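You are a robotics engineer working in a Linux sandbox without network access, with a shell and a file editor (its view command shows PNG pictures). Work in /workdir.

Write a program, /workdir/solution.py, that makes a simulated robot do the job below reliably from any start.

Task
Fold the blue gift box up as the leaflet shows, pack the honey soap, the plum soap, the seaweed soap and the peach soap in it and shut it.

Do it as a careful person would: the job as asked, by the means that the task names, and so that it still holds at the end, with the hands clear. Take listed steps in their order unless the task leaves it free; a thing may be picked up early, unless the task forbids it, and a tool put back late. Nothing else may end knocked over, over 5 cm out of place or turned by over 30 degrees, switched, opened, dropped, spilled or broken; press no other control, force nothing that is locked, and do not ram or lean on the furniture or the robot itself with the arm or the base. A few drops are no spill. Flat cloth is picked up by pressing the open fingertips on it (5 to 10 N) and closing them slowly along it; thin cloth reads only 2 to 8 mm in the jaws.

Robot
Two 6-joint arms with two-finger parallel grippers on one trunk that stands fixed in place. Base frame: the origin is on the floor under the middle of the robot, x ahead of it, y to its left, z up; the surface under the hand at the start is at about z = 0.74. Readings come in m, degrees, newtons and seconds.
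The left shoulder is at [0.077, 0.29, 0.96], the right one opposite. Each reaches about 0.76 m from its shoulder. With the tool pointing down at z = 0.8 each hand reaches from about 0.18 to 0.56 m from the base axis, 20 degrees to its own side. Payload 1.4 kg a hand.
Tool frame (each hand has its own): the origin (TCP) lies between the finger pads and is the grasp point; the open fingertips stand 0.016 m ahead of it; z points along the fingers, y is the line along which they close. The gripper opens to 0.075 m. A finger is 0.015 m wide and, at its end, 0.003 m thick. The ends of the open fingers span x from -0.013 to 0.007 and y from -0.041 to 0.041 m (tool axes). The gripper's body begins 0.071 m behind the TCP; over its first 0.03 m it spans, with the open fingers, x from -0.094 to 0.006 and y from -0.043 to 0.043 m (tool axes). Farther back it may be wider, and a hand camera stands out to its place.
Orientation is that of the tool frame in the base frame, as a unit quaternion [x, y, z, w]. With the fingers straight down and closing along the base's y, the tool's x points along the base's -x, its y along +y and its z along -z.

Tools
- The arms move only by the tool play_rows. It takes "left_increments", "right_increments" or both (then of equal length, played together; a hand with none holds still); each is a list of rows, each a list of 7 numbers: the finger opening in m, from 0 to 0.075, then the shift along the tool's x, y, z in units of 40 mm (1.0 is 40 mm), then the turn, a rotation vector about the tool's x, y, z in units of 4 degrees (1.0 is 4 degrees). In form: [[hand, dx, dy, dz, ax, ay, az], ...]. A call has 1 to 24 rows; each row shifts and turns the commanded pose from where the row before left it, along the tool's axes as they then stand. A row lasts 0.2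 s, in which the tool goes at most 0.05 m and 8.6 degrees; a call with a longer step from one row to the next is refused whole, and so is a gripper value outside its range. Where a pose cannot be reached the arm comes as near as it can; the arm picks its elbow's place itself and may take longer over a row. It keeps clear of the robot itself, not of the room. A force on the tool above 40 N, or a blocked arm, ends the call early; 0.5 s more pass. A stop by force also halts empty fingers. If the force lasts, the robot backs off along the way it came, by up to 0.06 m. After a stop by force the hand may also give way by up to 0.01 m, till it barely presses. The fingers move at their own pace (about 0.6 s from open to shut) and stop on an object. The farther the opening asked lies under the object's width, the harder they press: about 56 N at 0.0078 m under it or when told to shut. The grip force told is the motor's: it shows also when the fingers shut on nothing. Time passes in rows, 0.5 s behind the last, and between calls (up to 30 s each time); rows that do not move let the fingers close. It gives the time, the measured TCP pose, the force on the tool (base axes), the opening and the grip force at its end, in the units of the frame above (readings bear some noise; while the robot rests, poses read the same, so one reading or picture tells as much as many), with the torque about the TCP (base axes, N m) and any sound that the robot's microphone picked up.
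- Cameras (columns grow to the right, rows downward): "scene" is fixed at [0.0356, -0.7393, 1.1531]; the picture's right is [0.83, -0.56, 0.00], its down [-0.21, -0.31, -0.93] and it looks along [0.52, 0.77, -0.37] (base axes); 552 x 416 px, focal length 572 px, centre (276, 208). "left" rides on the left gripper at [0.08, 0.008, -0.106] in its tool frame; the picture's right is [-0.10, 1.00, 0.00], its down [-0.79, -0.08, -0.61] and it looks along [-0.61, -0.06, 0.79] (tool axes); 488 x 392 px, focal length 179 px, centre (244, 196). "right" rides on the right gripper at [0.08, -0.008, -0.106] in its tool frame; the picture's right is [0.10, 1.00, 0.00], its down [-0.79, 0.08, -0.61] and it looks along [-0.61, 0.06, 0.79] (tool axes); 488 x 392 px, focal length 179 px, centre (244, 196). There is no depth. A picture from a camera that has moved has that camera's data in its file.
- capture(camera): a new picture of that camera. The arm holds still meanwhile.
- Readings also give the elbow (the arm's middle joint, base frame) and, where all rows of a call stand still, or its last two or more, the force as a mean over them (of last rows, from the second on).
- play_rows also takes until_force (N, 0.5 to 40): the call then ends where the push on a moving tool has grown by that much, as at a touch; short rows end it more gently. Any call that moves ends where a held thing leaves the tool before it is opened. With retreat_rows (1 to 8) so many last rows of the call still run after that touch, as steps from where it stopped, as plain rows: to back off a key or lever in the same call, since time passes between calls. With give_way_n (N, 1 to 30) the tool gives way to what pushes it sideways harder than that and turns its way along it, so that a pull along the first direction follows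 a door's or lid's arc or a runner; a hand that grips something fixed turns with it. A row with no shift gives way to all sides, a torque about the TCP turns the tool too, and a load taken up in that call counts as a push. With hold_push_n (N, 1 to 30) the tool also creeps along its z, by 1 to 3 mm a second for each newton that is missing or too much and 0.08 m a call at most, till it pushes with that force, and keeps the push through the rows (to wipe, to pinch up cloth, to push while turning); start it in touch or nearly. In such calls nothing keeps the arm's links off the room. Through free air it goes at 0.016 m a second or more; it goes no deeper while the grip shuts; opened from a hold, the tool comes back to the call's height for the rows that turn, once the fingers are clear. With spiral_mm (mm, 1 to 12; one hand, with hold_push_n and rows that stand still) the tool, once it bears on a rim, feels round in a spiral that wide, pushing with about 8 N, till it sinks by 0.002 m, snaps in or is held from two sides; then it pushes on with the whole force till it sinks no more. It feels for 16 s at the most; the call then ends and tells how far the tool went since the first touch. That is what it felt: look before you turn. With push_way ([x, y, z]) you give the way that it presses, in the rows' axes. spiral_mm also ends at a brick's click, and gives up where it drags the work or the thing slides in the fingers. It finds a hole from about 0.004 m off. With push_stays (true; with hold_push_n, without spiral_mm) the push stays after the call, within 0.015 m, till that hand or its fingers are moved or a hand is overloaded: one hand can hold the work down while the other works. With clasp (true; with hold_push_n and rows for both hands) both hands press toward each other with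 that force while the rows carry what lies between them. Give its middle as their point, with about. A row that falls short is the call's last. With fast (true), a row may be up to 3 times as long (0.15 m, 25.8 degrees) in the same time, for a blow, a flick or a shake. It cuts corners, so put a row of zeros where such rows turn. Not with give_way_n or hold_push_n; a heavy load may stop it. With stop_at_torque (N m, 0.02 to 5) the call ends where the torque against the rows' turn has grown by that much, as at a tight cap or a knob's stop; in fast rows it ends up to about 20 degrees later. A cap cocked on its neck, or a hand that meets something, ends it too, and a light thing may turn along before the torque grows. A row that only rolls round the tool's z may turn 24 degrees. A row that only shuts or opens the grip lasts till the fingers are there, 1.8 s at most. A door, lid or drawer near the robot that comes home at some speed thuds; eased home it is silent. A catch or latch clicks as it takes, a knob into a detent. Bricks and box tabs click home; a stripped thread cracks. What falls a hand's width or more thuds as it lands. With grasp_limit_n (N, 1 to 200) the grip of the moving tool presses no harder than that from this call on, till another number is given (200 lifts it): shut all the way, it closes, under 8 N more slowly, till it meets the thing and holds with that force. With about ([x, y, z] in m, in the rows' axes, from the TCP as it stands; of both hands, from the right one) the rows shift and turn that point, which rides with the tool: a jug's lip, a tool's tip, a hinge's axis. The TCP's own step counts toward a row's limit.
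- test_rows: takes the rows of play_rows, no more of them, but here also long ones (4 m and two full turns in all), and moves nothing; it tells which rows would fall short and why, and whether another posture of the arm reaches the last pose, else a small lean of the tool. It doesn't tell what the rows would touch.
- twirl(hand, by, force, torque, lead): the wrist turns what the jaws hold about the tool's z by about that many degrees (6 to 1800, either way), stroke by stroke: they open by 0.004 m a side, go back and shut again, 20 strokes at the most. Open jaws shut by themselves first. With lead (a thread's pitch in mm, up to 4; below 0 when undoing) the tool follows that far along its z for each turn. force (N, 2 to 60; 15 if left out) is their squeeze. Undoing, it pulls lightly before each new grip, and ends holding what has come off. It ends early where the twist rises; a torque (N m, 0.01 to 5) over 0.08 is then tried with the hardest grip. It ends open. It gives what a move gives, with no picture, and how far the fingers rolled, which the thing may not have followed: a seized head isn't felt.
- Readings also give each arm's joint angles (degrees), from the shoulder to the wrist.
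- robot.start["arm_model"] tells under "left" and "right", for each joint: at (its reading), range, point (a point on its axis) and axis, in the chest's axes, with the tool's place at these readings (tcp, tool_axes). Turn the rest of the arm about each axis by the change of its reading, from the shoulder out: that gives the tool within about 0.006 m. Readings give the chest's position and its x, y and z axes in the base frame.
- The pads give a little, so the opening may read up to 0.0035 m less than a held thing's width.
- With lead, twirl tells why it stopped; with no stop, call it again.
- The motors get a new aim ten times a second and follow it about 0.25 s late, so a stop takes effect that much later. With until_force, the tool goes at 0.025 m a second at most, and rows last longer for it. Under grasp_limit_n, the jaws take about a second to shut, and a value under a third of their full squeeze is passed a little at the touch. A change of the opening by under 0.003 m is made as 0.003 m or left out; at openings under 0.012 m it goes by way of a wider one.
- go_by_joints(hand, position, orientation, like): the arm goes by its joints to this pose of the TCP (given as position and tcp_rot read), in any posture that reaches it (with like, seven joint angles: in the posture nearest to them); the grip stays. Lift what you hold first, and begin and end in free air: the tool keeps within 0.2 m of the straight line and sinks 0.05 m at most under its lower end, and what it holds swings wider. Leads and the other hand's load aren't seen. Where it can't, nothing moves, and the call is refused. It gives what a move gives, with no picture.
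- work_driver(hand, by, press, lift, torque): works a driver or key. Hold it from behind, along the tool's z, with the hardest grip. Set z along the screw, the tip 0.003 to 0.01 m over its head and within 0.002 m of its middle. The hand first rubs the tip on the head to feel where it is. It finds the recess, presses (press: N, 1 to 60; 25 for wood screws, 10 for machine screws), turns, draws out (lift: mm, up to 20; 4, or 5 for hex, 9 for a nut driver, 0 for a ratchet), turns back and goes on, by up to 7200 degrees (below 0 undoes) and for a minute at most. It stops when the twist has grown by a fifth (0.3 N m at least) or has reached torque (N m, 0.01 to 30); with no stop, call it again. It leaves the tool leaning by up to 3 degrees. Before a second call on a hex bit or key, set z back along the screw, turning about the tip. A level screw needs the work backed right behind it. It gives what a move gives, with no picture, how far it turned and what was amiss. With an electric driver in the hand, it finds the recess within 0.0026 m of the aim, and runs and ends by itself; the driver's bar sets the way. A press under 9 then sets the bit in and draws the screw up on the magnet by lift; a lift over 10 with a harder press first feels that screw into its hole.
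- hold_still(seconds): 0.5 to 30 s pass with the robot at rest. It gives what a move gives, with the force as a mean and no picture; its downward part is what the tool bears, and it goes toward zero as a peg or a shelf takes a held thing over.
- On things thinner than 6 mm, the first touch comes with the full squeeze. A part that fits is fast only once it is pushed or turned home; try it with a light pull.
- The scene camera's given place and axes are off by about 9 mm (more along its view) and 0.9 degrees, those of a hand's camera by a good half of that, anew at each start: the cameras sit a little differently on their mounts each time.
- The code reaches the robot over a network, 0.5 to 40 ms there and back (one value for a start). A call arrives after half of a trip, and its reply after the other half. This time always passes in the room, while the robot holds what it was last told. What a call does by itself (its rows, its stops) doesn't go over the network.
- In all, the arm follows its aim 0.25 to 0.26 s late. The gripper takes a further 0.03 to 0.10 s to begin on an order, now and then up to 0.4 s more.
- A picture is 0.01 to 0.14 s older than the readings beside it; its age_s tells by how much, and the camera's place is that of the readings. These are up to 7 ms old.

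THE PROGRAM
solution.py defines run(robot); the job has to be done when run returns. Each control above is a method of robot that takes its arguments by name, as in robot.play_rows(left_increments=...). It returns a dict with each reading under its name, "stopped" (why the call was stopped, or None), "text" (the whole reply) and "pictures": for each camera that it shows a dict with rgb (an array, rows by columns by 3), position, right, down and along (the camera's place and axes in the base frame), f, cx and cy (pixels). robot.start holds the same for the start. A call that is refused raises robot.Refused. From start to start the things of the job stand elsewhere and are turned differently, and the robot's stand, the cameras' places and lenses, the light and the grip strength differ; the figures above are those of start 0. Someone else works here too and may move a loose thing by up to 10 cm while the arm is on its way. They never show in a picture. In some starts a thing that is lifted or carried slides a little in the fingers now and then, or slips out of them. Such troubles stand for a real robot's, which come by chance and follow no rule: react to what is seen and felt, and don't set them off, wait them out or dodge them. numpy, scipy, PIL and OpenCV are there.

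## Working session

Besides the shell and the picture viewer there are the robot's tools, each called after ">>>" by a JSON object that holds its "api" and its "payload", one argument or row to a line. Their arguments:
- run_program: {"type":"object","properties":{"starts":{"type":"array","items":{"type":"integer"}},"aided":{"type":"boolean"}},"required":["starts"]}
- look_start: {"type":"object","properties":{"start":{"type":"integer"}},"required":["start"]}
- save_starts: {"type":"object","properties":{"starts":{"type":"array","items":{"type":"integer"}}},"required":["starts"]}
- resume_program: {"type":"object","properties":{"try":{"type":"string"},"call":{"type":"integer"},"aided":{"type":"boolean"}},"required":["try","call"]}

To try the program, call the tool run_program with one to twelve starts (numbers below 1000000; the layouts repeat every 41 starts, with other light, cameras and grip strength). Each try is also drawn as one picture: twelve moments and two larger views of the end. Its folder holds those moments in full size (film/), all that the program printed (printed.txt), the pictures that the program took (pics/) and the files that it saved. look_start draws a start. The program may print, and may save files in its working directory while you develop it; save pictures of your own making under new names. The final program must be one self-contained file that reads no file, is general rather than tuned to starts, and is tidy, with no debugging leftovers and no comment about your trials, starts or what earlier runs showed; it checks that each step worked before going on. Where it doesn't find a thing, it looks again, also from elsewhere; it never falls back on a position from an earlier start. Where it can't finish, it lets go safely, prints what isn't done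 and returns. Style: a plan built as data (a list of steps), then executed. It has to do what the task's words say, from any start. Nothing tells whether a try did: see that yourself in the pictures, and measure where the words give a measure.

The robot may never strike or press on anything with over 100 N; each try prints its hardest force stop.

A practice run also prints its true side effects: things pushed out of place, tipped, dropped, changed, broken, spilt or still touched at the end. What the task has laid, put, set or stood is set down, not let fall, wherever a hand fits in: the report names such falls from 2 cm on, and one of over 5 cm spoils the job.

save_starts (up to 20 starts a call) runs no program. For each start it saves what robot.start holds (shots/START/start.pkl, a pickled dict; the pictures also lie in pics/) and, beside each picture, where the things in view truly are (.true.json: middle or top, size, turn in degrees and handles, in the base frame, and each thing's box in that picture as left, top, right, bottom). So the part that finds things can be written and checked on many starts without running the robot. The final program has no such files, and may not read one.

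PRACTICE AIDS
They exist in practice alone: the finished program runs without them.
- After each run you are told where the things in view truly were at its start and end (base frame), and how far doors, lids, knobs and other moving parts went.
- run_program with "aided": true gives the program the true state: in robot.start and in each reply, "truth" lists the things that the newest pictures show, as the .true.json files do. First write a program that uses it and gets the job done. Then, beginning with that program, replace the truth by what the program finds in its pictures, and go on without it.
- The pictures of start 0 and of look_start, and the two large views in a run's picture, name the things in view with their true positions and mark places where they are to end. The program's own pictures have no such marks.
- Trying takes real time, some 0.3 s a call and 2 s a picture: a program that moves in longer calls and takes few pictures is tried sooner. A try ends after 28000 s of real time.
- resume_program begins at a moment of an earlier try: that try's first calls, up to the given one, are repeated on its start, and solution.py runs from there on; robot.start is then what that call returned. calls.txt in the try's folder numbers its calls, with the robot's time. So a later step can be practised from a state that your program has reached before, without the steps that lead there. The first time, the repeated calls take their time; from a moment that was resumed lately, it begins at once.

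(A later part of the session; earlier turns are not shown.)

View /workdir/v/a.png

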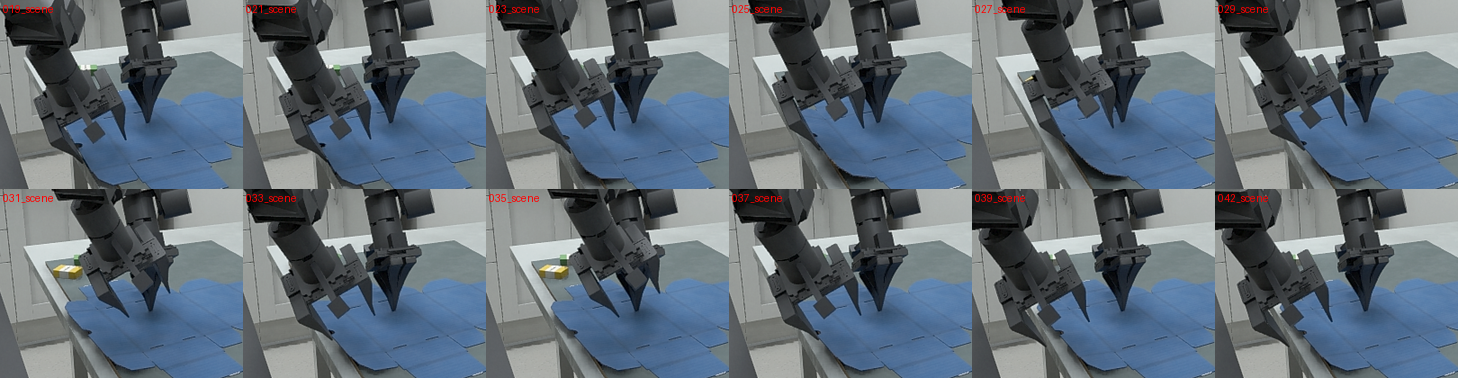

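```bash
cd /workdir && ls && ls dev runs && cat dev/lib1.py
```

```text
dev
pics
runs
shots
solution.py
start0
tr.py
v
dev:
e1.py
kin.py
lib0.py
lib1.py
sheet.py

runs:
003_start1
004_start1
005_start1
006_start1
007_start1
008_start1
009_start1
010_start1
011_start1
012_start1
013_start1
014_start1
015_start1
016_start1
017_start1
import math, builtins, pickle
import numpy as np
from scipy.spatial.transform import Rotation as Rot
np.set_printoptions(precision=4, suppress=True, linewidth=200)
_LOG = open('log.txt', 'w')
def print(*a, **k): builtins.print(*a, file=_LOG, flush=True)
DOWN = np.diag([-1., 1, -1])
def V(*a): return np.array(a, float)
def rot(axis, deg):
    a = np.asarray(axis, float); a = a / np.linalg.norm(a); t = math.radians(deg)
    K = np.array([[0, -a[2], a[1]], [a[2], 0, -a[0]], [-a[1], a[0], 0]])
    return np.eye(3) + math.sin(t) * K + (1 - math.cos(t)) * K @ K
def rx(d): return rot((1, 0, 0), d)
def ry(d): return rot((0, 1, 0), d)
def rz(d): return rot((0, 0, 1), d)
def rvec(R): return Rot.from_matrix(R).as_rotvec()
TIP = V(0.002, 0, 0.016); CORNER = V(0.007, 0, 0.016)
STIFF = V(80, 80, 80, 11, 10, 10)
JOINTS = [0, 1, 3, 4, 5, 6]
class Arm:
    def __init__(s, m, chest):
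        s.at = np.array(m['at'])[JOINTS]; s.range = np.array(m['range'])[JOINTS]
        s.point = np.array(m['point'])[JOINTS] + chest
        s.axis = np.array(m['axis'])[JOINTS]; s.axis /= np.linalg.norm(s.axis, axis=1)[:, None]
        s.tcp = np.array(m['tcp']) + chest; s.axes = Rot.from_matrix(np.array(m['tool_axes']).T).as_matrix()
    def fk(s, q):
        R = np.eye(3); t = np.zeros(3); pts = []; ax = []
        for P, A, a in zip(s.point, s.axis, q - s.at):
            pts.append(R @ P + t); ax.append(R @ A); r = rot(A, a); t = t + R @ (P - r @ P); R = R @ r
        return R @ s.tcp + t, R @ s.axes, np.array(pts), np.array(ax)
    def ik(s, p, R, q):
        for _ in range(60):
            a, B, pts, ax = s.fk(q); e = np.r_[p - a, 0.2 * rvec(R @ B.T)]
            if np.linalg.norm(e) < 5e-5: break
            J = np.r_[np.cross(ax, a - pts).T, 0.2 * ax.T]
            d = np.degrees(np.linalg.solve(J.T @ J + 1e-4 * np.eye(6), J.T @ e))
            q = np.clip(q + d * min(1, 15 / abs(d).max()), s.range[:, 0], s.range[:, 1])
        return q, np.linalg.norm(e)
class W:
    """Point `at` of the tool goes to p with orientation R, pushing with force F."""
    def __init__(s, p, R, g=0.0, at=TIP, F=(0, 0, 0)):
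        s.p = np.array(p, float); s.R = R; s.g = g; s.at = np.array(at, float); s.F = np.array(F, float)
    def but(s, d=(0, 0, 0), **k):
        a = dict(p=s.p + d, R=s.R, g=s.g, at=s.at, F=s.F); a.update(k); return W(**a)
class Short(Exception): pass
class Rig:
    def __init__(s, robot):
        s.r = robot; s.T = {}; s.take(robot.start)
        model = robot.start.get('arm_model') or MODEL
        s.arm = {h: Arm(model[h], V(0, 0, 0.96)) for h in ('left', 'right')}
        s.cmd = {}; s.way = {}; s.q = {}
        for h in s.arm: s.sync(h)
    def take(s, rep):
        if 'left_position' in rep: s.last = rep
        for t in rep.get('truth', []) or []: s.T[t['name'].replace('blue gift ', '').replace('box ', '')] = t
        for l in rep['text'].split('\n'):
            if not l.startswith(('t:', 'left_', 'right_', 'chest', 'taken', 'left joints allow', 'right joints allow')): print('   NOTE', l[:170])
        return rep
    def pose(s, h): return np.array(s.last[h + '_position']), Rot.from_quat(s.last[h + '_tcp_rot']).as_matrix()
    def joints(s, h): return np.array(s.last[h + '_joint angles'])[JOINTS]
    def point(s, h, at=None):
        p, R = s.pose(h); return p + R @ (s.way[h].at if at is None else at)
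    def sync(s, h):
        p, R = s.cmd[h] = s.pose(h); s.q[h] = s.joints(h)
        s.way[h] = W(p + R @ TIP, R, s.way[h].g if h in s.way else min(0.075, round(s.last[h + '_grip_width'] + 0.0002, 3)))
    def aim(s, h, w):
        p = w.p - w.R @ w.at; arm = s.arm[h]
        q, err = arm.ik(p, w.R, s.q[h]); s.q[h] = q
        if err > 1e-3: raise Short('%s cannot reach %s q %s' % (h, w.p, q.round()))
        if not w.F.any(): return p, w.R
        a, A, pts, ax = arm.fk(q)
        b, B, _, _ = arm.fk(q + np.degrees(np.cross(ax, w.p - pts) @ w.F / STIFF))
        return p + b - a, B @ A.T @ w.R
    def force(s, h):
        """Push of the tool, from how far its joints trail their aim."""
        q = s.joints(h); arm = s.arm[h]; a, A, pts, ax = arm.fk(q); p, R = s.pose(h); c, C = s.cmd[h]
        qc, _ = arm.ik(a + c - p, C @ R.T @ A, q)
        wt = V(1, 1, 1, 4, 4, 4)
        return np.linalg.lstsq(np.cross(ax, a + A @ s.way[h].at - pts) * wt[:, None], wt * STIFF * np.radians(qc - q), rcond=None)[0]
    def move(s, left=None, right=None, step=0.03, turn=8, newton=3.0, **kw):
        ways = {h: (w if isinstance(w, list) else [w]) for h, w in (('left', left), ('right', right)) if w}
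        rows = {h: [] for h in ways}
        for k in range(max(map(len, ways.values()))):
            seg = {h: (s.way[h], w[min(k, len(w) - 1)]) for h, w in ways.items()}
            n = 1
            for a, b in seg.values():
                ap = a.p + a.R @ (b.at - a.at)
                n = max(n, np.linalg.norm(b.p - ap) / step, np.degrees(np.linalg.norm(rvec(a.R.T @ b.R))) / turn, np.linalg.norm(b.F - a.F) / newton)
            n = math.ceil(n - 1e-6)
            for i in range(1, n + 1):
                f = i / n; aims = {}
                for h, (a, b) in seg.items():
                    ap = a.p + a.R @ (b.at - a.at)
                    aims[h] = s.aim(h, W(ap + f * (b.p - ap), a.R @ Rot.from_rotvec(f * rvec(a.R.T @ b.R)).as_matrix(), b.g, b.at, a.F + f * (b.F - a.F)))
                m = math.ceil(max(max(np.linalg.norm(p - s.cmd[h][0]) / 0.048, np.degrees(np.linalg.norm(rvec(s.cmd[h][1].T @ R))) / 8.4, 1) for h, (p, R) in aims.items()))
                for h, (p, R) in aims.items():
                    p0, R0 = s.cmd[h]; w = rvec(R0.T @ R) / m
                    for j in range(m):
                        rows[h].append([float(seg[h][1].g), *(R0.T @ (p - p0) / m / 0.04), *(np.degrees(w) / 4)]); R0 = R0 @ Rot.from_rotvec(w).as_matrix()
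                    s.cmd[h] = p, R
            for h, (a, b) in seg.items(): s.way[h] = b
        for i in range(0, len(next(iter(rows.values()))), 24):
            rep = s.take(s.r.play_rows(**{h + '_increments': r[i:i + 24] for h, r in rows.items()}, **kw))
            if rep['stopped'] or 'out of reach' in rep['text']:
                for h in ways: s.sync(h)
                raise Short(rep['stopped'] or 'short')
        return rep
    def show(s, h, tag=''):
        w = s.way[h]
        print(' t%.0f' % s.last['t'], tag, h, 'p', w.p.round(3), 'err', ((s.point(h) - w.p) * 1000).round(), 'rot', np.degrees(rvec(s.pose(h)[1] @ w.R.T)).round(1), 'F', s.force(h).round(1))
    def cap(s, *cams):
        for c in cams: rep = s.take(s.r.capture(camera=c))
        return rep['pictures'][c]
    def angles(s, tag=''):
        short = lambda k: ''.join(w[0] for w in k.split())
        print('  ', tag, ' '.join('%s=%.0f' % (short(k), t['now']) for k, t in sorted(s.T.items()) if 'now' in t and abs(t['now']) > 1), s.T['box']['centre'], s.T['box']['yaw'], s.T['box']['tilt'])
def run(robot):
    g = Rig(robot)
    try: experiment(g)
    except Short as e: print('SHORT', e); g.cap('scene')
MODEL = {'left': {'at': [30.74, 15.23, 0.0, 91.46, 72.95, 89.65, 30.65], 'range': [[-148.0, 173.0], [-88.0, 118.0], [0.0, 0.0], [2.0, 175.0], [-88.0, 88.0], [2.0, 178.0], [-118.0, 118.0]], 'point': [[0.06, 0.3, -0.0409], [0.0772, 0.2898, 0.0], [0.0772, 0.2898, 0.0], [0.1368, 0.2543, 0.2547], [0.3533, 0.1256, 0.2418], [0.3877, 0.1052, 0.1681], [0.3538, 0.1251, 0.1325]], 'axis': [[0.0, 0.0, -1.0], [0.5111, 0.8595, 0.0], [0.0, 0.0, 0.0], [0.5111, 0.8595, 0.0], [0.5111, 0.8595, 0.0], [0.8595, -0.5111, 0.0063], [-0.0023, 0.0085, 1.0]], 'slides': [False, False, False, False, False, False, False], 'tcp': [0.3101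, 0.124, 0.0014], 'tool_axes': [[-1.0, 0.0016, -0.0023], [0.0016, 1.0, -0.0085], [0.0023, -0.0085, -1.0]]}, 'right': {'at': [27.62, 10.66, 0.0, 83.3, 85.98, 89.59, 27.52], 'range': [[-148.0, 173.0], [-88.0, 118.0], [0.0, 0.0], [2.0, 175.0], [-88.0, 88.0], [2.0, 178.0], [-118.0, 118.0]], 'point': [[0.06, -0.3, -0.0409], [0.0777, -0.2907, 0.0], [0.0777, -0.2907, 0.0], [0.121, -0.2681, 0.2594], [0.3412, -0.1528, 0.3024], [0.3763, -0.1345, 0.2284], [0.3412, -0.1526, 0.1931]], 'axis': [[0.0, 0.0, 1.0], [-0.4637, 0.886, 0.0], [0.0, 0.0, 0.0], [-0.4637, 0.886, 0.0], [-0.4637, 0.886, 0.0], [-0.886, -0.4637, -0.0009], [-0.0025, 0.0067, -1.0]], 'slides': [False, False, False, False, False, False, False], 'tcp': [0.2969, -0.1518, 0.0622], 'tool_axes': [[-1.0, -0.0017, 0.0025], [-0.0017, 1.0, 0.0067], [-0.0025, 0.0067, -1.0]]}}
```

```bash
cd /workdir && cat dev/e1.py && cat dev/sheet.py && cat dev/kin.py
```

```text
def experiment(g):
    RL = rx(-20) @ DOWN; RR = rx(20) @ DOWN
    def both(x, z, F=(0, 0, 0), **k):
        g.move(left=W((x, 0.115, z), RL, F=F), right=W((x, -0.03, z), RR, F=F), **k)
    both(0.47, 0.765); both(0.47, 0.749, step=0.005); both(0.47, 0.749, (0, 0, -5)); g.show('left'); g.show('right'); g.cap('right')
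    both(0.395, 0.749, (-2.5, 0, -5), step=0.01); g.show('left'); g.show('right'); g.cap('right'); g.angles()
    both(0.395, 0.749, (0, 0, -3)); g.show('left'); g.show('right'); both(0.395, 0.79, step=0.01)
    g.cap('scene', 'left'); g.angles()
    bx, by = g.T['box']['centre'][:2]; xh = bx - 0.056; y = by - 0.04
    H = W((bx + 0.02, y + 0.06, 0.749), rx(-35) @ rz(-90) @ DOWN)
    g.move(right=W((0.33, -0.12, 0.85), rz(45) @ DOWN), left=[H.but((0, 0, 0.05)), H.but((0, 0, 0.015))])
    g.move(left=[H, H.but(F=(0, 0, -15))], step=0.005); g.show('left')
    def P(x, z, t=25): return W((x, y, z), rx(20) @ ry(-t) @ rz(90) @ DOWN, 0.075, V(0.002, 0.0375, 0.016))
    g.move(right=[P(xh - 0.08, 0.80), P(xh - 0.08, 0.76)]); g.move(right=P(xh - 0.08, 0.735), step=0.005)
    g.move(right=P(xh - 0.04, 0.738), step=0.01)
    def rep(s):
        g.cap('scene'); g.show('right', s); g.angles()
    rep('pre')
    for x, z in ((-0.035, 0.755), (-0.03, 0.77), (-0.015, 0.78)):
        g.move(right=P(xh + x, z), step=0.01); rep('up')
    for x in (0.0, 0.02, 0.04):
        g.move(right=P(xh + x, 0.782), step=0.01); rep('push %.3f' % x)
        g.move(right=P(xh - 0.05, 0.76), step=0.01); rep('rel')
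    g.move(right=P(xh - 0.075, 0.755), step=0.01); rep('rel')
    g.take(g.r.hold_still(seconds=20)); rep('wait')
import sys,glob,os
from PIL import Image, ImageDraw
import numpy as np
# usage: sheet.py run|last pattern[,pattern] cols scale [crop] 
r=sys.argv[1]
r=sorted(glob.glob('/workdir/runs/*'))[-1] if r=='last' else sorted(glob.glob(f'/workdir/runs/{r}*'))[0]
fs=[]
for p in sys.argv[2].split(','):
    sl=None
    if '@' in p: p,sl=p.split('@')
    f=sorted(glob.glob(f'{r}/pics/*{p}*.png'),key=lambda x:int(os.path.basename(x).split('_')[0]))
    if sl: f=eval(f'f[{sl}]'); f=[f] if isinstance(f,str) else f
    fs+=f
cols=int(sys.argv[3]); sc=float(sys.argv[4])
crop=eval(sys.argv[5]) if len(sys.argv)>5 else None
ims=[]
for f in fs:
    m=Image.open(f).convert('RGB')
    if crop: m=m.crop(crop)
    m=Image.fromarray((255*(np.array(m)/255.)**0.75).astype('uint8'))
    m=m.resize((int(m.width*sc),int(m.height*sc)),Image.LANCZOS); ImageDraw.Draw(m).text((3,3),os.path.basename(f)[:-4],fill=(255,0,0)); ims.append(m)
w=max(m.width for m in ims);h=max(m.height for m in ims)
W=Image.new('RGB',(w*cols,h*((len(ims)+cols-1)//cols)))
for i,m in enumerate(ims): W.paste(m,(w*(i%cols),h*(i//cols)))
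W.save('/workdir/v/a.png'); print(W.size,len(ims))
import numpy as np, pickle
from scipy.spatial.transform import Rotation as Rot
from scipy.optimize import least_squares
np.set_printoptions(precision=3, suppress=True, linewidth=160)
DOWN = np.array([[-1., 0, 0], [0, 1, 0], [0, 0, -1]])
def rx(d): return Rot.from_euler('x', d, degrees=True).as_matrix()
def ry(d): return Rot.from_euler('y', d, degrees=True).as_matrix()
def rz(d): return Rot.from_euler('z', d, degrees=True).as_matrix()
def V(*a): return np.array(a, float)
M = pickle.load(open('/workdir/shots/0/start.pkl','rb'))['arm_model']
IDX=[0,1,3,4,5,6]
def rod(a,t):
    K=np.array([[0,-a[2],a[1]],[a[2],0,-a[0]],[-a[1],a[0],0]]); return np.eye(3)+np.sin(t)*K+(1-np.cos(t))*K@K
def fk(h,q,full=False):
    m=M[h]; R=np.eye(3); t=V(0,0,0.96); pts=[];ax=[]
    for i,a in zip(IDX,q):
        A=np.array(m['axis'][i]); A=A/np.linalg.norm(A); P=np.array(m['point'][i]); pts.append(R@P+t); ax.append(R@A)
        r=rod(A,np.radians(a-m['at'][i])); t=t+R@(P-r@P); R=R@r
    p=R@m['tcp']+t; Rt=R@np.array(m['tool_axes']).T
    return (p,Rt,np.array(pts),np.array(ax)) if full else (p,Rt)
def ik(h,p,R,q0=None):
    rng=np.array(M[h]['range'])[IDX]; q=np.array(q0 if q0 is not None else [25,35,85,55,90,25.],float)
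    for it in range(80):
        a,B,pts,ax=fk(h,q,True); e=np.r_[p-a,0.2*Rot.from_matrix(R@B.T).as_rotvec()]
        if np.linalg.norm(e)<2e-5: break
        J=np.r_[np.cross(ax,a-pts).T,0.2*ax.T]
        d=np.degrees(np.linalg.solve(J.T@J+1e-4*np.eye(6),J.T@e)); d*=min(1,15/abs(d).max()); q=np.clip(q+d,rng[:,0],rng[:,1])
    return q,np.linalg.norm(e),np.min(np.minimum(q-rng[:,0],rng[:,1]-q))
if __name__=='__main__':
    for h in M: print(fk(h,np.array(M[h]['at'])[IDX]))
    print(fk('left',[26.2, 49.2, 79.3, 51.5, 89.7, 26.3]))
    for yaw in (-90,-45,0,45,90,135):
      for t in (0,30,50):
        print(yaw,t,[ (lambda r:(np.round(r[0]).astype(int).tolist() if r[1]<1e-3 else None))(ik('right',V(x,-0.03,0.77),ry(-t)@rz(yaw)@DOWN)) for x in (0.2,0.3,0.45,0.55)])
```

View /workdir/start0/pics/000_scene.png

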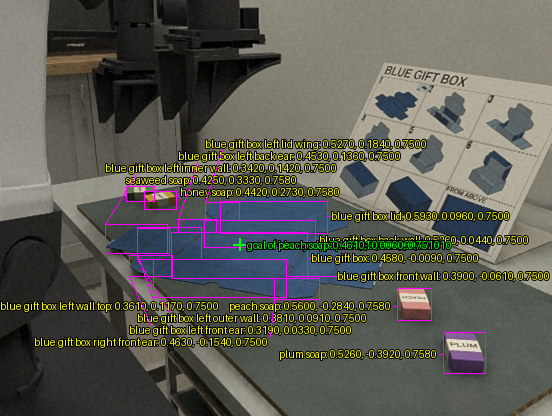

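```bash
cd /workdir && cat tr.py; python3 tr.py 2>&1 | head -60; cat shots/1/pics/000_scene.true.json | head -c 5000; ls runs/017_start1 runs/017_start1/film; cat runs/017_start1/log.txt
```

```text
import json,numpy as np,sys
allp={}
for i in range(30):
    T={}
    for c in ['scene','left','right']:
        for t in json.load(open(f'shots/{i}/pics/000_{c}.true.json'))['things']: T[t['name']]=t
    b=T['blue gift box']; 
    print(i,b['centre'],b['size'],b['yaw'],[ (n.split()[0],T[n]['centre'][:2],T[n]['yaw']) for n in T if 'soap' in n], T.get('blue gift box inside',{}).get('size'))
    a=np.radians(b['yaw']); R=np.array([[np.cos(a),-np.sin(a),0],[np.sin(a),np.cos(a),0],[0,0,1]])
    for n,t in T.items():
        d=allp.setdefault(n,{})
        for k in ['centre','pivot','top']:
            if k in t: d.setdefault(k,[]).append(R.T@(np.array(t[k])-b['centre']))
        if 'axis' in t: d.setdefault('axis',[]).append(R.T@np.array(t['axis']))
        if 'handles' in t: d.setdefault('h',[]).append(R.T@(np.array(t['handles'][0])-b['centre']))
        if 'shut_open' in t: d.setdefault('so',[]).append(t['shut_open'])
np.set_printoptions(precision=4,suppress=True)
for n,d in allp.items():
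    if 'soap' in n: continue
    print(n)
    for k,v in d.items(): print('   ',k,len(v),np.mean(v,0),np.std(v,0))
0 [0.458, -0.009, 0.75] [0.191, 0.112, 0.002] -52.0 [('honey', [0.442, 0.273], -4.0), ('plum', [0.526, -0.392], -130.0), ('seaweed', [0.425, 0.333], 158.0), ('peach', [0.56, -0.284], 52.0)] [0.152, 0.086]
1 [0.444, 0.04, 0.75] [0.191, 0.112, 0.002] -90.0 [('honey', [0.33, 0.335], -41.0), ('plum', [0.526, -0.326], 73.0), ('seaweed', [0.388, 0.405], 166.0), ('peach', [0.44, -0.282], 54.0)] [0.152, 0.086]
2 [0.47, 0.121, 0.75] [0.191, 0.112, 0.002] -92.0 [('honey', [0.578, 0.412], -31.0), ('plum', [0.604, -0.144], 56.0), ('seaweed', [0.502, 0.469], -161.0), ('peach', [0.541, -0.26], 66.0)] [0.152, 0.086]
3 [0.497, 0.105, 0.75] [0.191, 0.112, 0.002] 138.0 [('honey', [0.555, 0.445], -54.0), ('plum', [0.405, -0.303], 145.0), ('seaweed', [0.363, 0.346], 154.0), ('peach', [0.565, -0.228], -94.0)] [0.152, 0.086]
4 [0.415, -0.051, 0.75] [0.191, 0.112, 0.002] -131.0 [('honey', [0.298, 0.276], -78.0), ('plum', [0.403, -0.44], 42.0), ('seaweed', [0.326, 0.202], -165.0), ('peach', [0.526, -0.34], 6.0)] [0.152, 0.086]
5 [0.432, 0.005, 0.75] [0.191, 0.112, 0.002] -44.0 [('honey', [0.557, 0.348], -1.0), ('plum', [0.306, -0.199], 107.0), ('seaweed', [0.379, 0.458], -149.0), ('peach', [0.518, -0.294], 36.0)] [0.152, 0.086]
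6 [0.542, 0.102, 0.75] [0.191, 0.112, 0.002] 91.0 [('honey', [0.372, 0.481], -152.0), ('plum', [0.366, -0.282], 74.0), ('seaweed', [0.569, 0.394], 0.0), ('peach', [0.511, -0.234], -65.0)] [0.152, 0.086]
7 [0.526, 0.008, 0.75] [0.191, 0.112, 0.002] 104.0 [('honey', [0.308, 0.359], -173.0), ('plum', [0.324, -0.335], -4.0), ('seaweed', [0.498, 0.348], -55.0), ('peach', [0.51, -0.378], -81.0)] [0.152, 0.086]
8 [0.444, 0.04, 0.75] [0.191, 0.112, 0.002] -90.0 [('honey', [0.616, 0.274], 46.0), ('plum', [0.419, -0.224], -10.0), ('seaweed', [0.455, 0.388], 130.0), ('peach', [0.596, -0.22], 47.0)] [0.152, 0.086]
9 [0.444, 0.04, 0.75] [0.191, 0.112, 0.002] -90.0 [('honey', [0.593, 0.247], -168.0), ('plum', [0.591, -0.195], 50.0), ('seaweed', [0.569, 0.38], -136.0), ('peach', [0.385, -0.225], 141.0)] [0.152, 0.086]
10 [0.395, 0.092, 0.75] [0.191, 0.112, 0.002] -90.0 [('honey', [0.572, 0.325], -68.0), ('plum', [0.344, -0.265], 87.0), ('seaweed', [0.331, 0.361], -112.0), ('peach', [0.285, -0.159], -90.0)] [0.152, 0.086]
11 [0.535, 0.091, 0.75] [0.191, 0.112, 0.002] 31.0 [('honey', [0.34, 0.463], 38.0), ('plum', [0.565, -0.121], -82.0), ('seaweed', [0.503, 0.539], -9.0), ('peach', [0.61, -0.192], 87.0)] [0.152, 0.086]
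12 [0.344, 0.14, 0.75] [0.191, 0.112, 0.002] -90.0 [('honey', [0.436, 0.338], -27.0), ('plum', [0.226, -0.179], -140.0), ('seaweed', [0.447, 0.517], 63.0), ('peach', [0.358, -0.182], 113.0)] [0.152, 0.086]
13 [0.444, 0.04, 0.75] [0.191, 0.112, 0.002] -90.0 [('honey', [0.345, 0.276], -93.0), ('plum', [0.372, -0.298], -63.0), ('seaweed', [0.548, 0.267], -67.0), ('peach', [0.571, -0.275], -142.0)] [0.152, 0.086]
14 [0.464, -0.066, 0.75] [0.191, 0.112, 0.002] 51.0 [('honey', [0.351, 0.384], 30.0), ('plum', [0.471, -0.295], 81.0), ('seaweed', [0.514, 0.209], 110.0), ('peach', [0.26, -0.347], -91.0)] [0.152, 0.086]
15 [0.344, -0.06, 0.75] [0.191, 0.112, 0.002] -90.0 [('honey', [0.409, 0.201], 102.0), ('plum', [0.44, -0.326], -158.0), ('seaweed', [0.385, 0.31], 104.0), ('peach', [0.419, -0.425], -175.0)] [0.152, 0.086]
16 [0.451, 0.089, 0.75] [0.191, 0.112, 0.002] -151.0 [('honey', [0.463, 0.41], -83.0), ('plum', [0.284, -0.217], -68.0), ('seaweed', [0.337, 0.308], -139.0), ('peach', [0.448, -0.31], 106.0)] [0.152, 0.086]
17 [0.502, -0.038, 0.75] [0.191, 0.112, 0.002] 20.0 [('honey', [0.567, 0.369], -115.0), ('plum', [0.6, -0.207], 172.0), ('seaweed', [0.343, 0.292], 86.0), ('peach', [0.366, -0.249], -121.0)] [0.152, 0.086]
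18 [0.394, 0.04, 0.75] [0.191, 0.112, 0.002] -90.0 [('honey', [0.407, 0.422], -142.0), ('plum', [0.303, -0.264], 176.0), ('seaweed', [0.523, 0.336], 36.0), ('peach', [0.548, -0.184], 7.0)] [0.152, 0.086]
19 [0.444, 0.04, 0.75] [0.191, 0.112, 0.002] -90.0 [('honey', [0.366, 0.344], 147.0), ('plum', [0.62, -0.285], -64.0), ('seaweed', [0.523, 0.3], -129.0), ('peach', [0.419, -0.265], 68.0)] [0.152, 0.086]
20 [0.344, -0.01, 0.75] [0.191, 0.112, 0.002] -90.0 [('honey', [0.517, 0.261], -45.0), ('plum', [0.345, -0.397], 32.0), ('seaweed', [0.438, 0.378], 14.0), ('peach', [0.464, -0.374], 101.0)] [0.152, 0.086]
21 [0.344, 0.09, 0.75] [0.191, 0.112, 0.002] -90.0 [('honey', [0.436, 0.333], -46.0), ('plum', [0.236, -0.124], 148.0), ('seaweed', [0.423, 0.484], -26.0), ('peach', [0.49, -0.2], -46.0)] [0.152, 0.086]
22 [0.372, -0.006, 0.75] [0.191, 0.112, 0.002] -131.0 [('honey', [0.261, 0.189], -130.0), ('plum', [0.298, -0.335], 73.0), ('seaweed', [0.466, 0.386], 32.0), ('peach', [0.415, -0.368], -169.0)] [0.152, 0.086]
23 [0.444, -0.01, 0.75] [0.191, 0.112, 0.002] -90.0 [('honey', [0.576, 0.369], -109.0), ('plum', [0.37, -0.324], -51.0), ('seaweed', [0.493, 0.327], 129.0), ('peach', [0.5, -0.272], 41.0)] [0.152, 0.086]
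24 [0.524, -0.014, 0.75] [0.191, 0.112, 0.002] 123.0 [('honey', [0.386, 0.278], 123.0), ('plum', [0.533, -0.289], -158.0), ('seaweed', [0.313, 0.306], -55.0), ('peach', [0.461, -0.408], 64.0)] [0.152, 0.086]
25 [0.444, 0.04, 0.75] [0.191, 0.112, 0.002] -90.0 [('honey', [0.339, 0.242], -137.0), ('plum', [0.568, -0.158], -172.0), ('seaweed', [0.373, 0.357], 150.0), ('peach', [0.441, -0.277], 59.0)] [0.152, 0.086]
26 [0.431, 0.089, 0.75] [0.191, 0.112, 0.002] 23.0 [('honey', [0.263, 0.414], 29.0), ('plum', [0.389, -0.136], -3.0), ('seaweed', [0.496, 0.379], 172.0), ('peach', [0.521, -0.188], -149.0)] [0.152, 0.086]
27 [0.316, 0.03, 0.75] [0.191, 0.112, 0.002] -104.0 [('honey', [0.376, 0.336], 139.0), ('plum', [0.442, -0.32], 119.0), ('seaweed', [0.453, 0.296], 78.0), ('peach', [0.344, -0.306], -77.0)] [0.152, 0.086]
28 [0.344, 0.04, 0.75] [0.191, 0.112, 0.002] -90.0 [('honey', [0.511, 0.356], -94.0), ('plum', [0.294, -0.335], 137.0), ('seaweed', [0.451, 0.238], 80.0), ('peach', [0.479, -0.212], 59.0)] [0.152, 0.086]
29 [0.444, 0.04, 0.75] [0.191, 0.112, 0.002] -90.0 [('honey', [0.339, 0.282], 111.0), ('plum', [0.623, -0.188], 151.0), ('seaweed', [0.357, 0.396], -113.0), ('peach', [0.358, -0.228], -102.0)] [0.152, 0.086]
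blue gift box
    centre 30 [0. 0. 0.] [0. 0. 0.]
blue gift box inside
    top 30 [0.0001 0.004  0.001 ] [0.0002 0.0002 0.    ]
blue gift box left inner wall
    centre 19 [-0.19    0.0001  0.    ] [0.0002 0.0007 0.    ]
    pivot 19 [-0.1607  0.0001  0.    ] [0.0004 0.0005 0.    ]
    axis 19 [0.0002 1.0002 0.    ] [0.0034 0.0013 0.    ]
    h 19 [-0.212   0.0001  0.    ] [0.0001 0.0009 0.    ]
    so 19 [90.  0.] [0. 0.]
blue gift box left wall top
    centre 20 [-0.1582 -0.      0.    ] [0.0003 0.0007 0.    ]
    pivot 20 [-0.1559 -0.0001  0.    ] [0.0003 0.0007 0.    ]
    axis 20 [0.0003 1.0002 0.    ] [0.0033 0.0013 0.    ]
    so 20 [90.  0.] [0. 0.]
blue gift box left outer wall
    centre 24 [-0.126   0.0001  0.    ] [0.0002 0.0004 0.    ]
    pivot 24 [-0.0959  0.0001  0.    ] [0.0002 0.0005 0.    ]
    axis 24 [0.0005 1.0001 0.    ] [0.0032 0.0012 0.    ]
    so 24 [90.  0.] [0. 0.]
blue gift box left front ear
    centre 24 [-0.118  -0.0842  0.    ] [0.0002 0.0005 0.    ]
    pivot 24 [-0.0935 -0.0867  0.    ] [0.0006 0.0004 0.    ]
    axis 24 [0.0002 1.0003 0.    ] [0.0037 0.0012 0.    ]
    h 24 [-0.1374 -0.0808  0.    ] [0.0005 0.0006 0.    ]
    so 24 [90.  0.] [0. 0.]
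blue gift box left back ear
    centre 17 [-0.118   0.0844  0.    ] [0.0003 0.0006 0.    ]
    pivot 17 [-0.0933  0.0863  0.    ] [0.0005 0.0005 0.    ]
    axis 17 [0.0009 0.9999 0.    ] [0.0024 0.0009 0.    ]
{"time_s": 0.0, "things": [{"name": "blue gift box", "centre": [0.444, 0.04, 0.75], "size": [0.191, 0.112, 0.002], "yaw": -90.0, "tilt": 0, "foot_top_z": [0.749, 0.751], "box": [205, 247, 316, 306]}, {"name": "honey soap", "centre": [0.33, 0.335, 0.758], "size": [0.054, 0.036, 0.018], "yaw": -41.0, "tilt": 0, "foot_top_z": [0.749, 0.767], "box": [129, 214, 162, 231]}, {"name": "blue gift box inside", "top": [0.448, 0.04, 0.751], "size": [0.152, 0.086], "yaw": -90.0}, {"name": "plum soap", "centre": [0.526, -0.326, 0.758], "size": [0.054, 0.036, 0.018], "yaw": 73.0, "tilt": 0, "foot_top_z": [0.749, 0.767], "box": [428, 358, 479, 401]}, {"name": "seaweed soap", "centre": [0.388, 0.405, 0.758], "size": [0.054, 0.036, 0.018], "yaw": 166.0, "tilt": 0, "foot_top_z": [0.749, 0.767], "box": [152, 202, 178, 216]}, {"name": "peach soap", "centre": [0.44, -0.282, 0.758], "size": [0.054, 0.036, 0.018], "yaw": 54.0, "tilt": 0, "foot_top_z": [0.749, 0.767], "box": [348, 356, 383, 399]}, {"name": "blue gift box left front ear", "centre": [0.36, 0.158, 0.75], "handles": [[0.363, 0.177, 0.75]], "moves": "turns", "axis": [1.0, 0.0, 0.0], "pivot": [0.357, 0.133, 0.75], "now": -0.0, "shut_open": [90.0, 0.0], "box": [170, 248, 204, 263]}, {"name": "blue gift box left wall top", "centre": [0.444, 0.198, 0.75], "moves": "turns", "axis": [1.0, 0.0, 0.0], "pivot": [0.444, 0.196, 0.75], "now": -0.0, "shut_open": [90.0, 0.0], "box": [195, 236, 250, 245]}, {"name": "blue gift box left inner wall", "centre": [0.444, 0.23, 0.75], "handles": [[0.444, 0.252, 0.75]], "moves": "turns", "axis": [1.0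, 0.0, 0.0], "pivot": [0.444, 0.201, 0.75], "now": -0.0, "shut_open": [90.0, 0.0], "box": [188, 226, 250, 244]}, {"name": "blue gift box left outer wall", "centre": [0.444, 0.166, 0.75], "moves": "turns", "axis": [1.0, 0.0, 0.0], "pivot": [0.444, 0.136, 0.75], "now": 0.0, "shut_open": [90.0, 0.0], "box": [194, 236, 265, 257]}, {"name": "blue gift box front wall", "centre": [0.358, 0.04, 0.75], "moves": "turns", "axis": [0.0, 1.0, 0.0], "pivot": [0.388, 0.04, 0.75], "now": 0.0, "shut_open": [90.0, 0.0], "box": [172, 258, 247, 314]}, {"name": "blue gift box right front ear", "centre": [0.36, -0.078, 0.75], "handles": [[0.364, -0.097, 0.75]], "moves": "turns", "axis": [-1.0, 0.0, 0.0], "pivot": [0.358, -0.053, 0.75], "now": -0.0, "shut_open": [90.0, 0.0], "box": [208, 305, 259, 328]}, {"name": "blue gift box left back ear", "centre": [0.528, 0.158, 0.75], "handles": [[0.524, 0.177, 0.75]], "moves": "turns", "axis": [1.0, 0.0, 0.0], "pivot": [0.53, 0.133, 0.75], "now": 0.0, "shut_open": [90.0, 0.0], "box": [256, 235, 294, 247]}, {"name": "blue gift box right outer wall", "centre": [0.444, -0.086, 0.75], "moves": "turns", "axis": [-1.0, 0.0, 0.0], "pivot": [0.444, -0.056, 0.75], "now": 0.0, "shut_open": [90.0, 0.0], "box": [248, 291, 337, 325]}, {"name": "blue gift box back wall", "centre": [0.53, 0.04, 0.75], "moves": "turns", "axis": [0.0, -1.0, 0.0], "pivot": [0.5, 0.04, 0.75], "now": -0.0, "shut_open": [90.0, 0.0], "box": [266, 243, 349, 291]}, {"name": "blue gift box right wall top", "centre": [0.444, -0.118, 0.75], "moves": "turns", "axis": [-1.0, 0.0, 0.0], "pivot": [0.444, -0.116, 0.75], "now": -0.0, "shut_open": [90.0, 0.0], "box": [266, 308, 337, 326]}]}runs/017_start1:
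calls.txt
film
film.png
log.txt
pics
printed.txt
solution.py

runs/017_start1/film:
00_0s.png
01_10s.png
02_15s.png
03_21s.png
04_23s.png
05_24s.png
06_27s.png
07_29s.png
08_34s.png
09_37s.png
10_58s.png
11_58s.png
 t5  left p [0.47  0.115 0.749] err [1. 1. 4.] rot [ 0.3 -0.5  0.1] F [-0.  -0.7 -6.5]
 t5  right p [ 0.47  -0.03   0.749] err [2. 0. 4.] rot [ 0.  -0.5 -0.1] F [-0.1  0.4 -6. ]
 t7  left p [0.395 0.115 0.749] err [12.  2.  5.] rot [-0.2 -2.3  0.4] F [-3.5 -1.2 -7.1]
 t7  right p [ 0.395 -0.03   0.749] err [15. -0.  4.] rot [ 0.6 -2.9 -0.3] F [-4.   0.8 -6.1]
     [0.396, 0.04, 0.75] -90.0 0
 t8  left p [0.395 0.115 0.749] err [13.  2.  5.] rot [-0.  -2.4  0.4] F [-1.1 -1.4 -5.5]
 t8  right p [ 0.395 -0.03   0.749] err [15. -0.  4.] rot [ 0.6 -2.9 -0.7] F [-1.7  0.6 -4. ]
     [0.393, 0.04, 0.75] -90.0 0
 t15  left p [0.413 0.06  0.749] err [2. 2. 7.] rot [0.7 0.2 0.9] F [  1.   -2.4 -19.4]
 t21 pre right p [0.297 0.    0.738] err [-18.  -0.  -1.] rot [-0.1  3.5  1.1] F [ 4.4  0.9 -4.6]
     [0.393, 0.04, 0.75] -90.0 0
 t22 up right p [0.302 0.    0.755] err [-22.  -3. -14.] rot [-0.7  4.7  1.5] F [ 2.1 -1.8  5.3]
     [0.393, 0.04, 0.75] -90.0 0
 t23 up right p [0.307 0.    0.77 ] err [-24.  -3. -13.] rot [-0.8  4.7  1.5] F [ 2.7 -1.6  4.1]
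    fw=15 [0.393, 0.04, 0.75] -90.0 0
 t24 up right p [0.322 0.    0.78 ] err [-31.  -9. -17.] rot [-2.4  6.1  1.6] F [ 3.8 -0.4  3.2]
    fw=21 [0.398, 0.039, 0.75] -87.0 0
 t25 push 0.000 right p [0.337 0.    0.782] err [-38. -15. -17.] rot [-3.3  7.4  1.7] F [5.2 0.8 0.6]
    fw=23 [0.404, 0.038, 0.75] -85.0 0
 t27 rel right p [0.287 0.    0.76 ] err [ 2.  1. -2.] rot [-0.3  0.4  0.1] F [-0.8 -0.6  2.4]
    fw=7 [0.404, 0.038, 0.75] -85.0 0
 t29 push 0.020 right p [0.357 0.    0.782] err [1. 0. 1.] rot [ 0.3 -0.2 -0.3] F [-0.2 -0.  -0.1]
    fw=7 [0.404, 0.038, 0.75] -85.0 0
 t31 rel right p [0.287 0.    0.76 ] err [ 1. -2. -2.] rot [-0.3  0.3  0.2] F [-0.6 -0.4  1.8]
    fw=7 [0.404, 0.038, 0.75] -85.0 0
 t34 push 0.040 right p [0.377 0.    0.782] err [-11.  -1.  -0.] rot [-0.6  1.   0.8] F [ 2.2  0.7 -2.7]
    fw=7 [0.404, 0.038, 0.75] -85.0 0
 t36 rel right p [0.287 0.    0.76 ] err [ 1. -1. -2.] rot [-0.1  0.3  0. ] F [-0.8 -0.6  2.3]
    fw=7 [0.404, 0.038, 0.75] -85.0 0
 t37 rel right p [0.262 0.    0.755] err [ 1. -2. -4.] rot [-0.3  0.3  0.1] F [-1.1 -0.8  3.4]
    fw=7 [0.404, 0.038, 0.75] -85.0 0
 t58 wait right p [0.262 0.    0.755] err [ 1. -2. -4.] rot [-0.5  0.3  0.1] F [-1.2 -0.8  3.6]
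    fw=7 [0.404, 0.038, 0.75] -85.0 0
```

```bash
cd /workdir && ls runs/003_start1/pics runs/004_start1/pics runs/005_start1/pics runs/006_start1/pics | head -80; cat runs/017_start1/calls.txt | head -20; ls v
```

```text
runs/003_start1/pics:
000_left.json
000_left.png
000_right.json
000_right.png
000_scene.json
000_scene.png
007_scene.json
007_scene.png
008_left.json
008_left.png
009_right.json
009_right.png
013_scene.json
013_scene.png
014_left.json
014_left.png
015_right.json
015_right.png
019_scene.json
019_scene.png
020_left.json
020_left.png
021_right.json
021_right.png
023_scene.json
023_scene.png
024_left.json
024_left.png
025_right.json
025_right.png

runs/004_start1/pics:
000_left.json
000_left.png
000_right.json
000_right.png
000_scene.json
000_scene.png
021_scene.json
021_scene.png
022_left.json
022_left.png
023_right.json
023_right.png
029_scene.json
029_scene.png
030_right.json
030_right.png
032_right.json
032_right.png
034_right.json
034_right.png
036_right.json
036_right.png
038_right.json
038_right.png
040_right.json
040_right.png
041_scene.json
041_scene.png

runs/005_start1/pics:
000_left.json
000_left.png
000_right.json
000_right.png
000_scene.json
000_scene.png
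004_scene.json
004_scene.png
006_scene.json
006_scene.png
008_scene.json
008_scene.png
010_scene.json
010_scene.png
012_scene.json
012_scene.png
014_scene.json
1 2.8 s play_rows
2 4.1 s play_rows
3 5.0 s play_rows
4 5.1 s capture
5 7.2 s play_rows
6 7.3 s capture
7 8.3 s play_rows
8 9.9 s play_rows
9 9.9 s capture
10 9.9 s capture
11 13.3 s play_rows
12 15.4 s play_rows
13 17.8 s play_rows
14 19.3 s play_rows
15 20.9 s play_rows
16 20.9 s capture
17 22.0 s play_rows
18 22.0 s capture
19 22.9 s play_rows
20 23.0 s capture
a.png
b.png
```

```bash
cd /workdir && python3 dev/sheet.py 003 "008_left,009_right,024_left,025_right" 2 1.5
```

```text
(1464, 1176) 4
```

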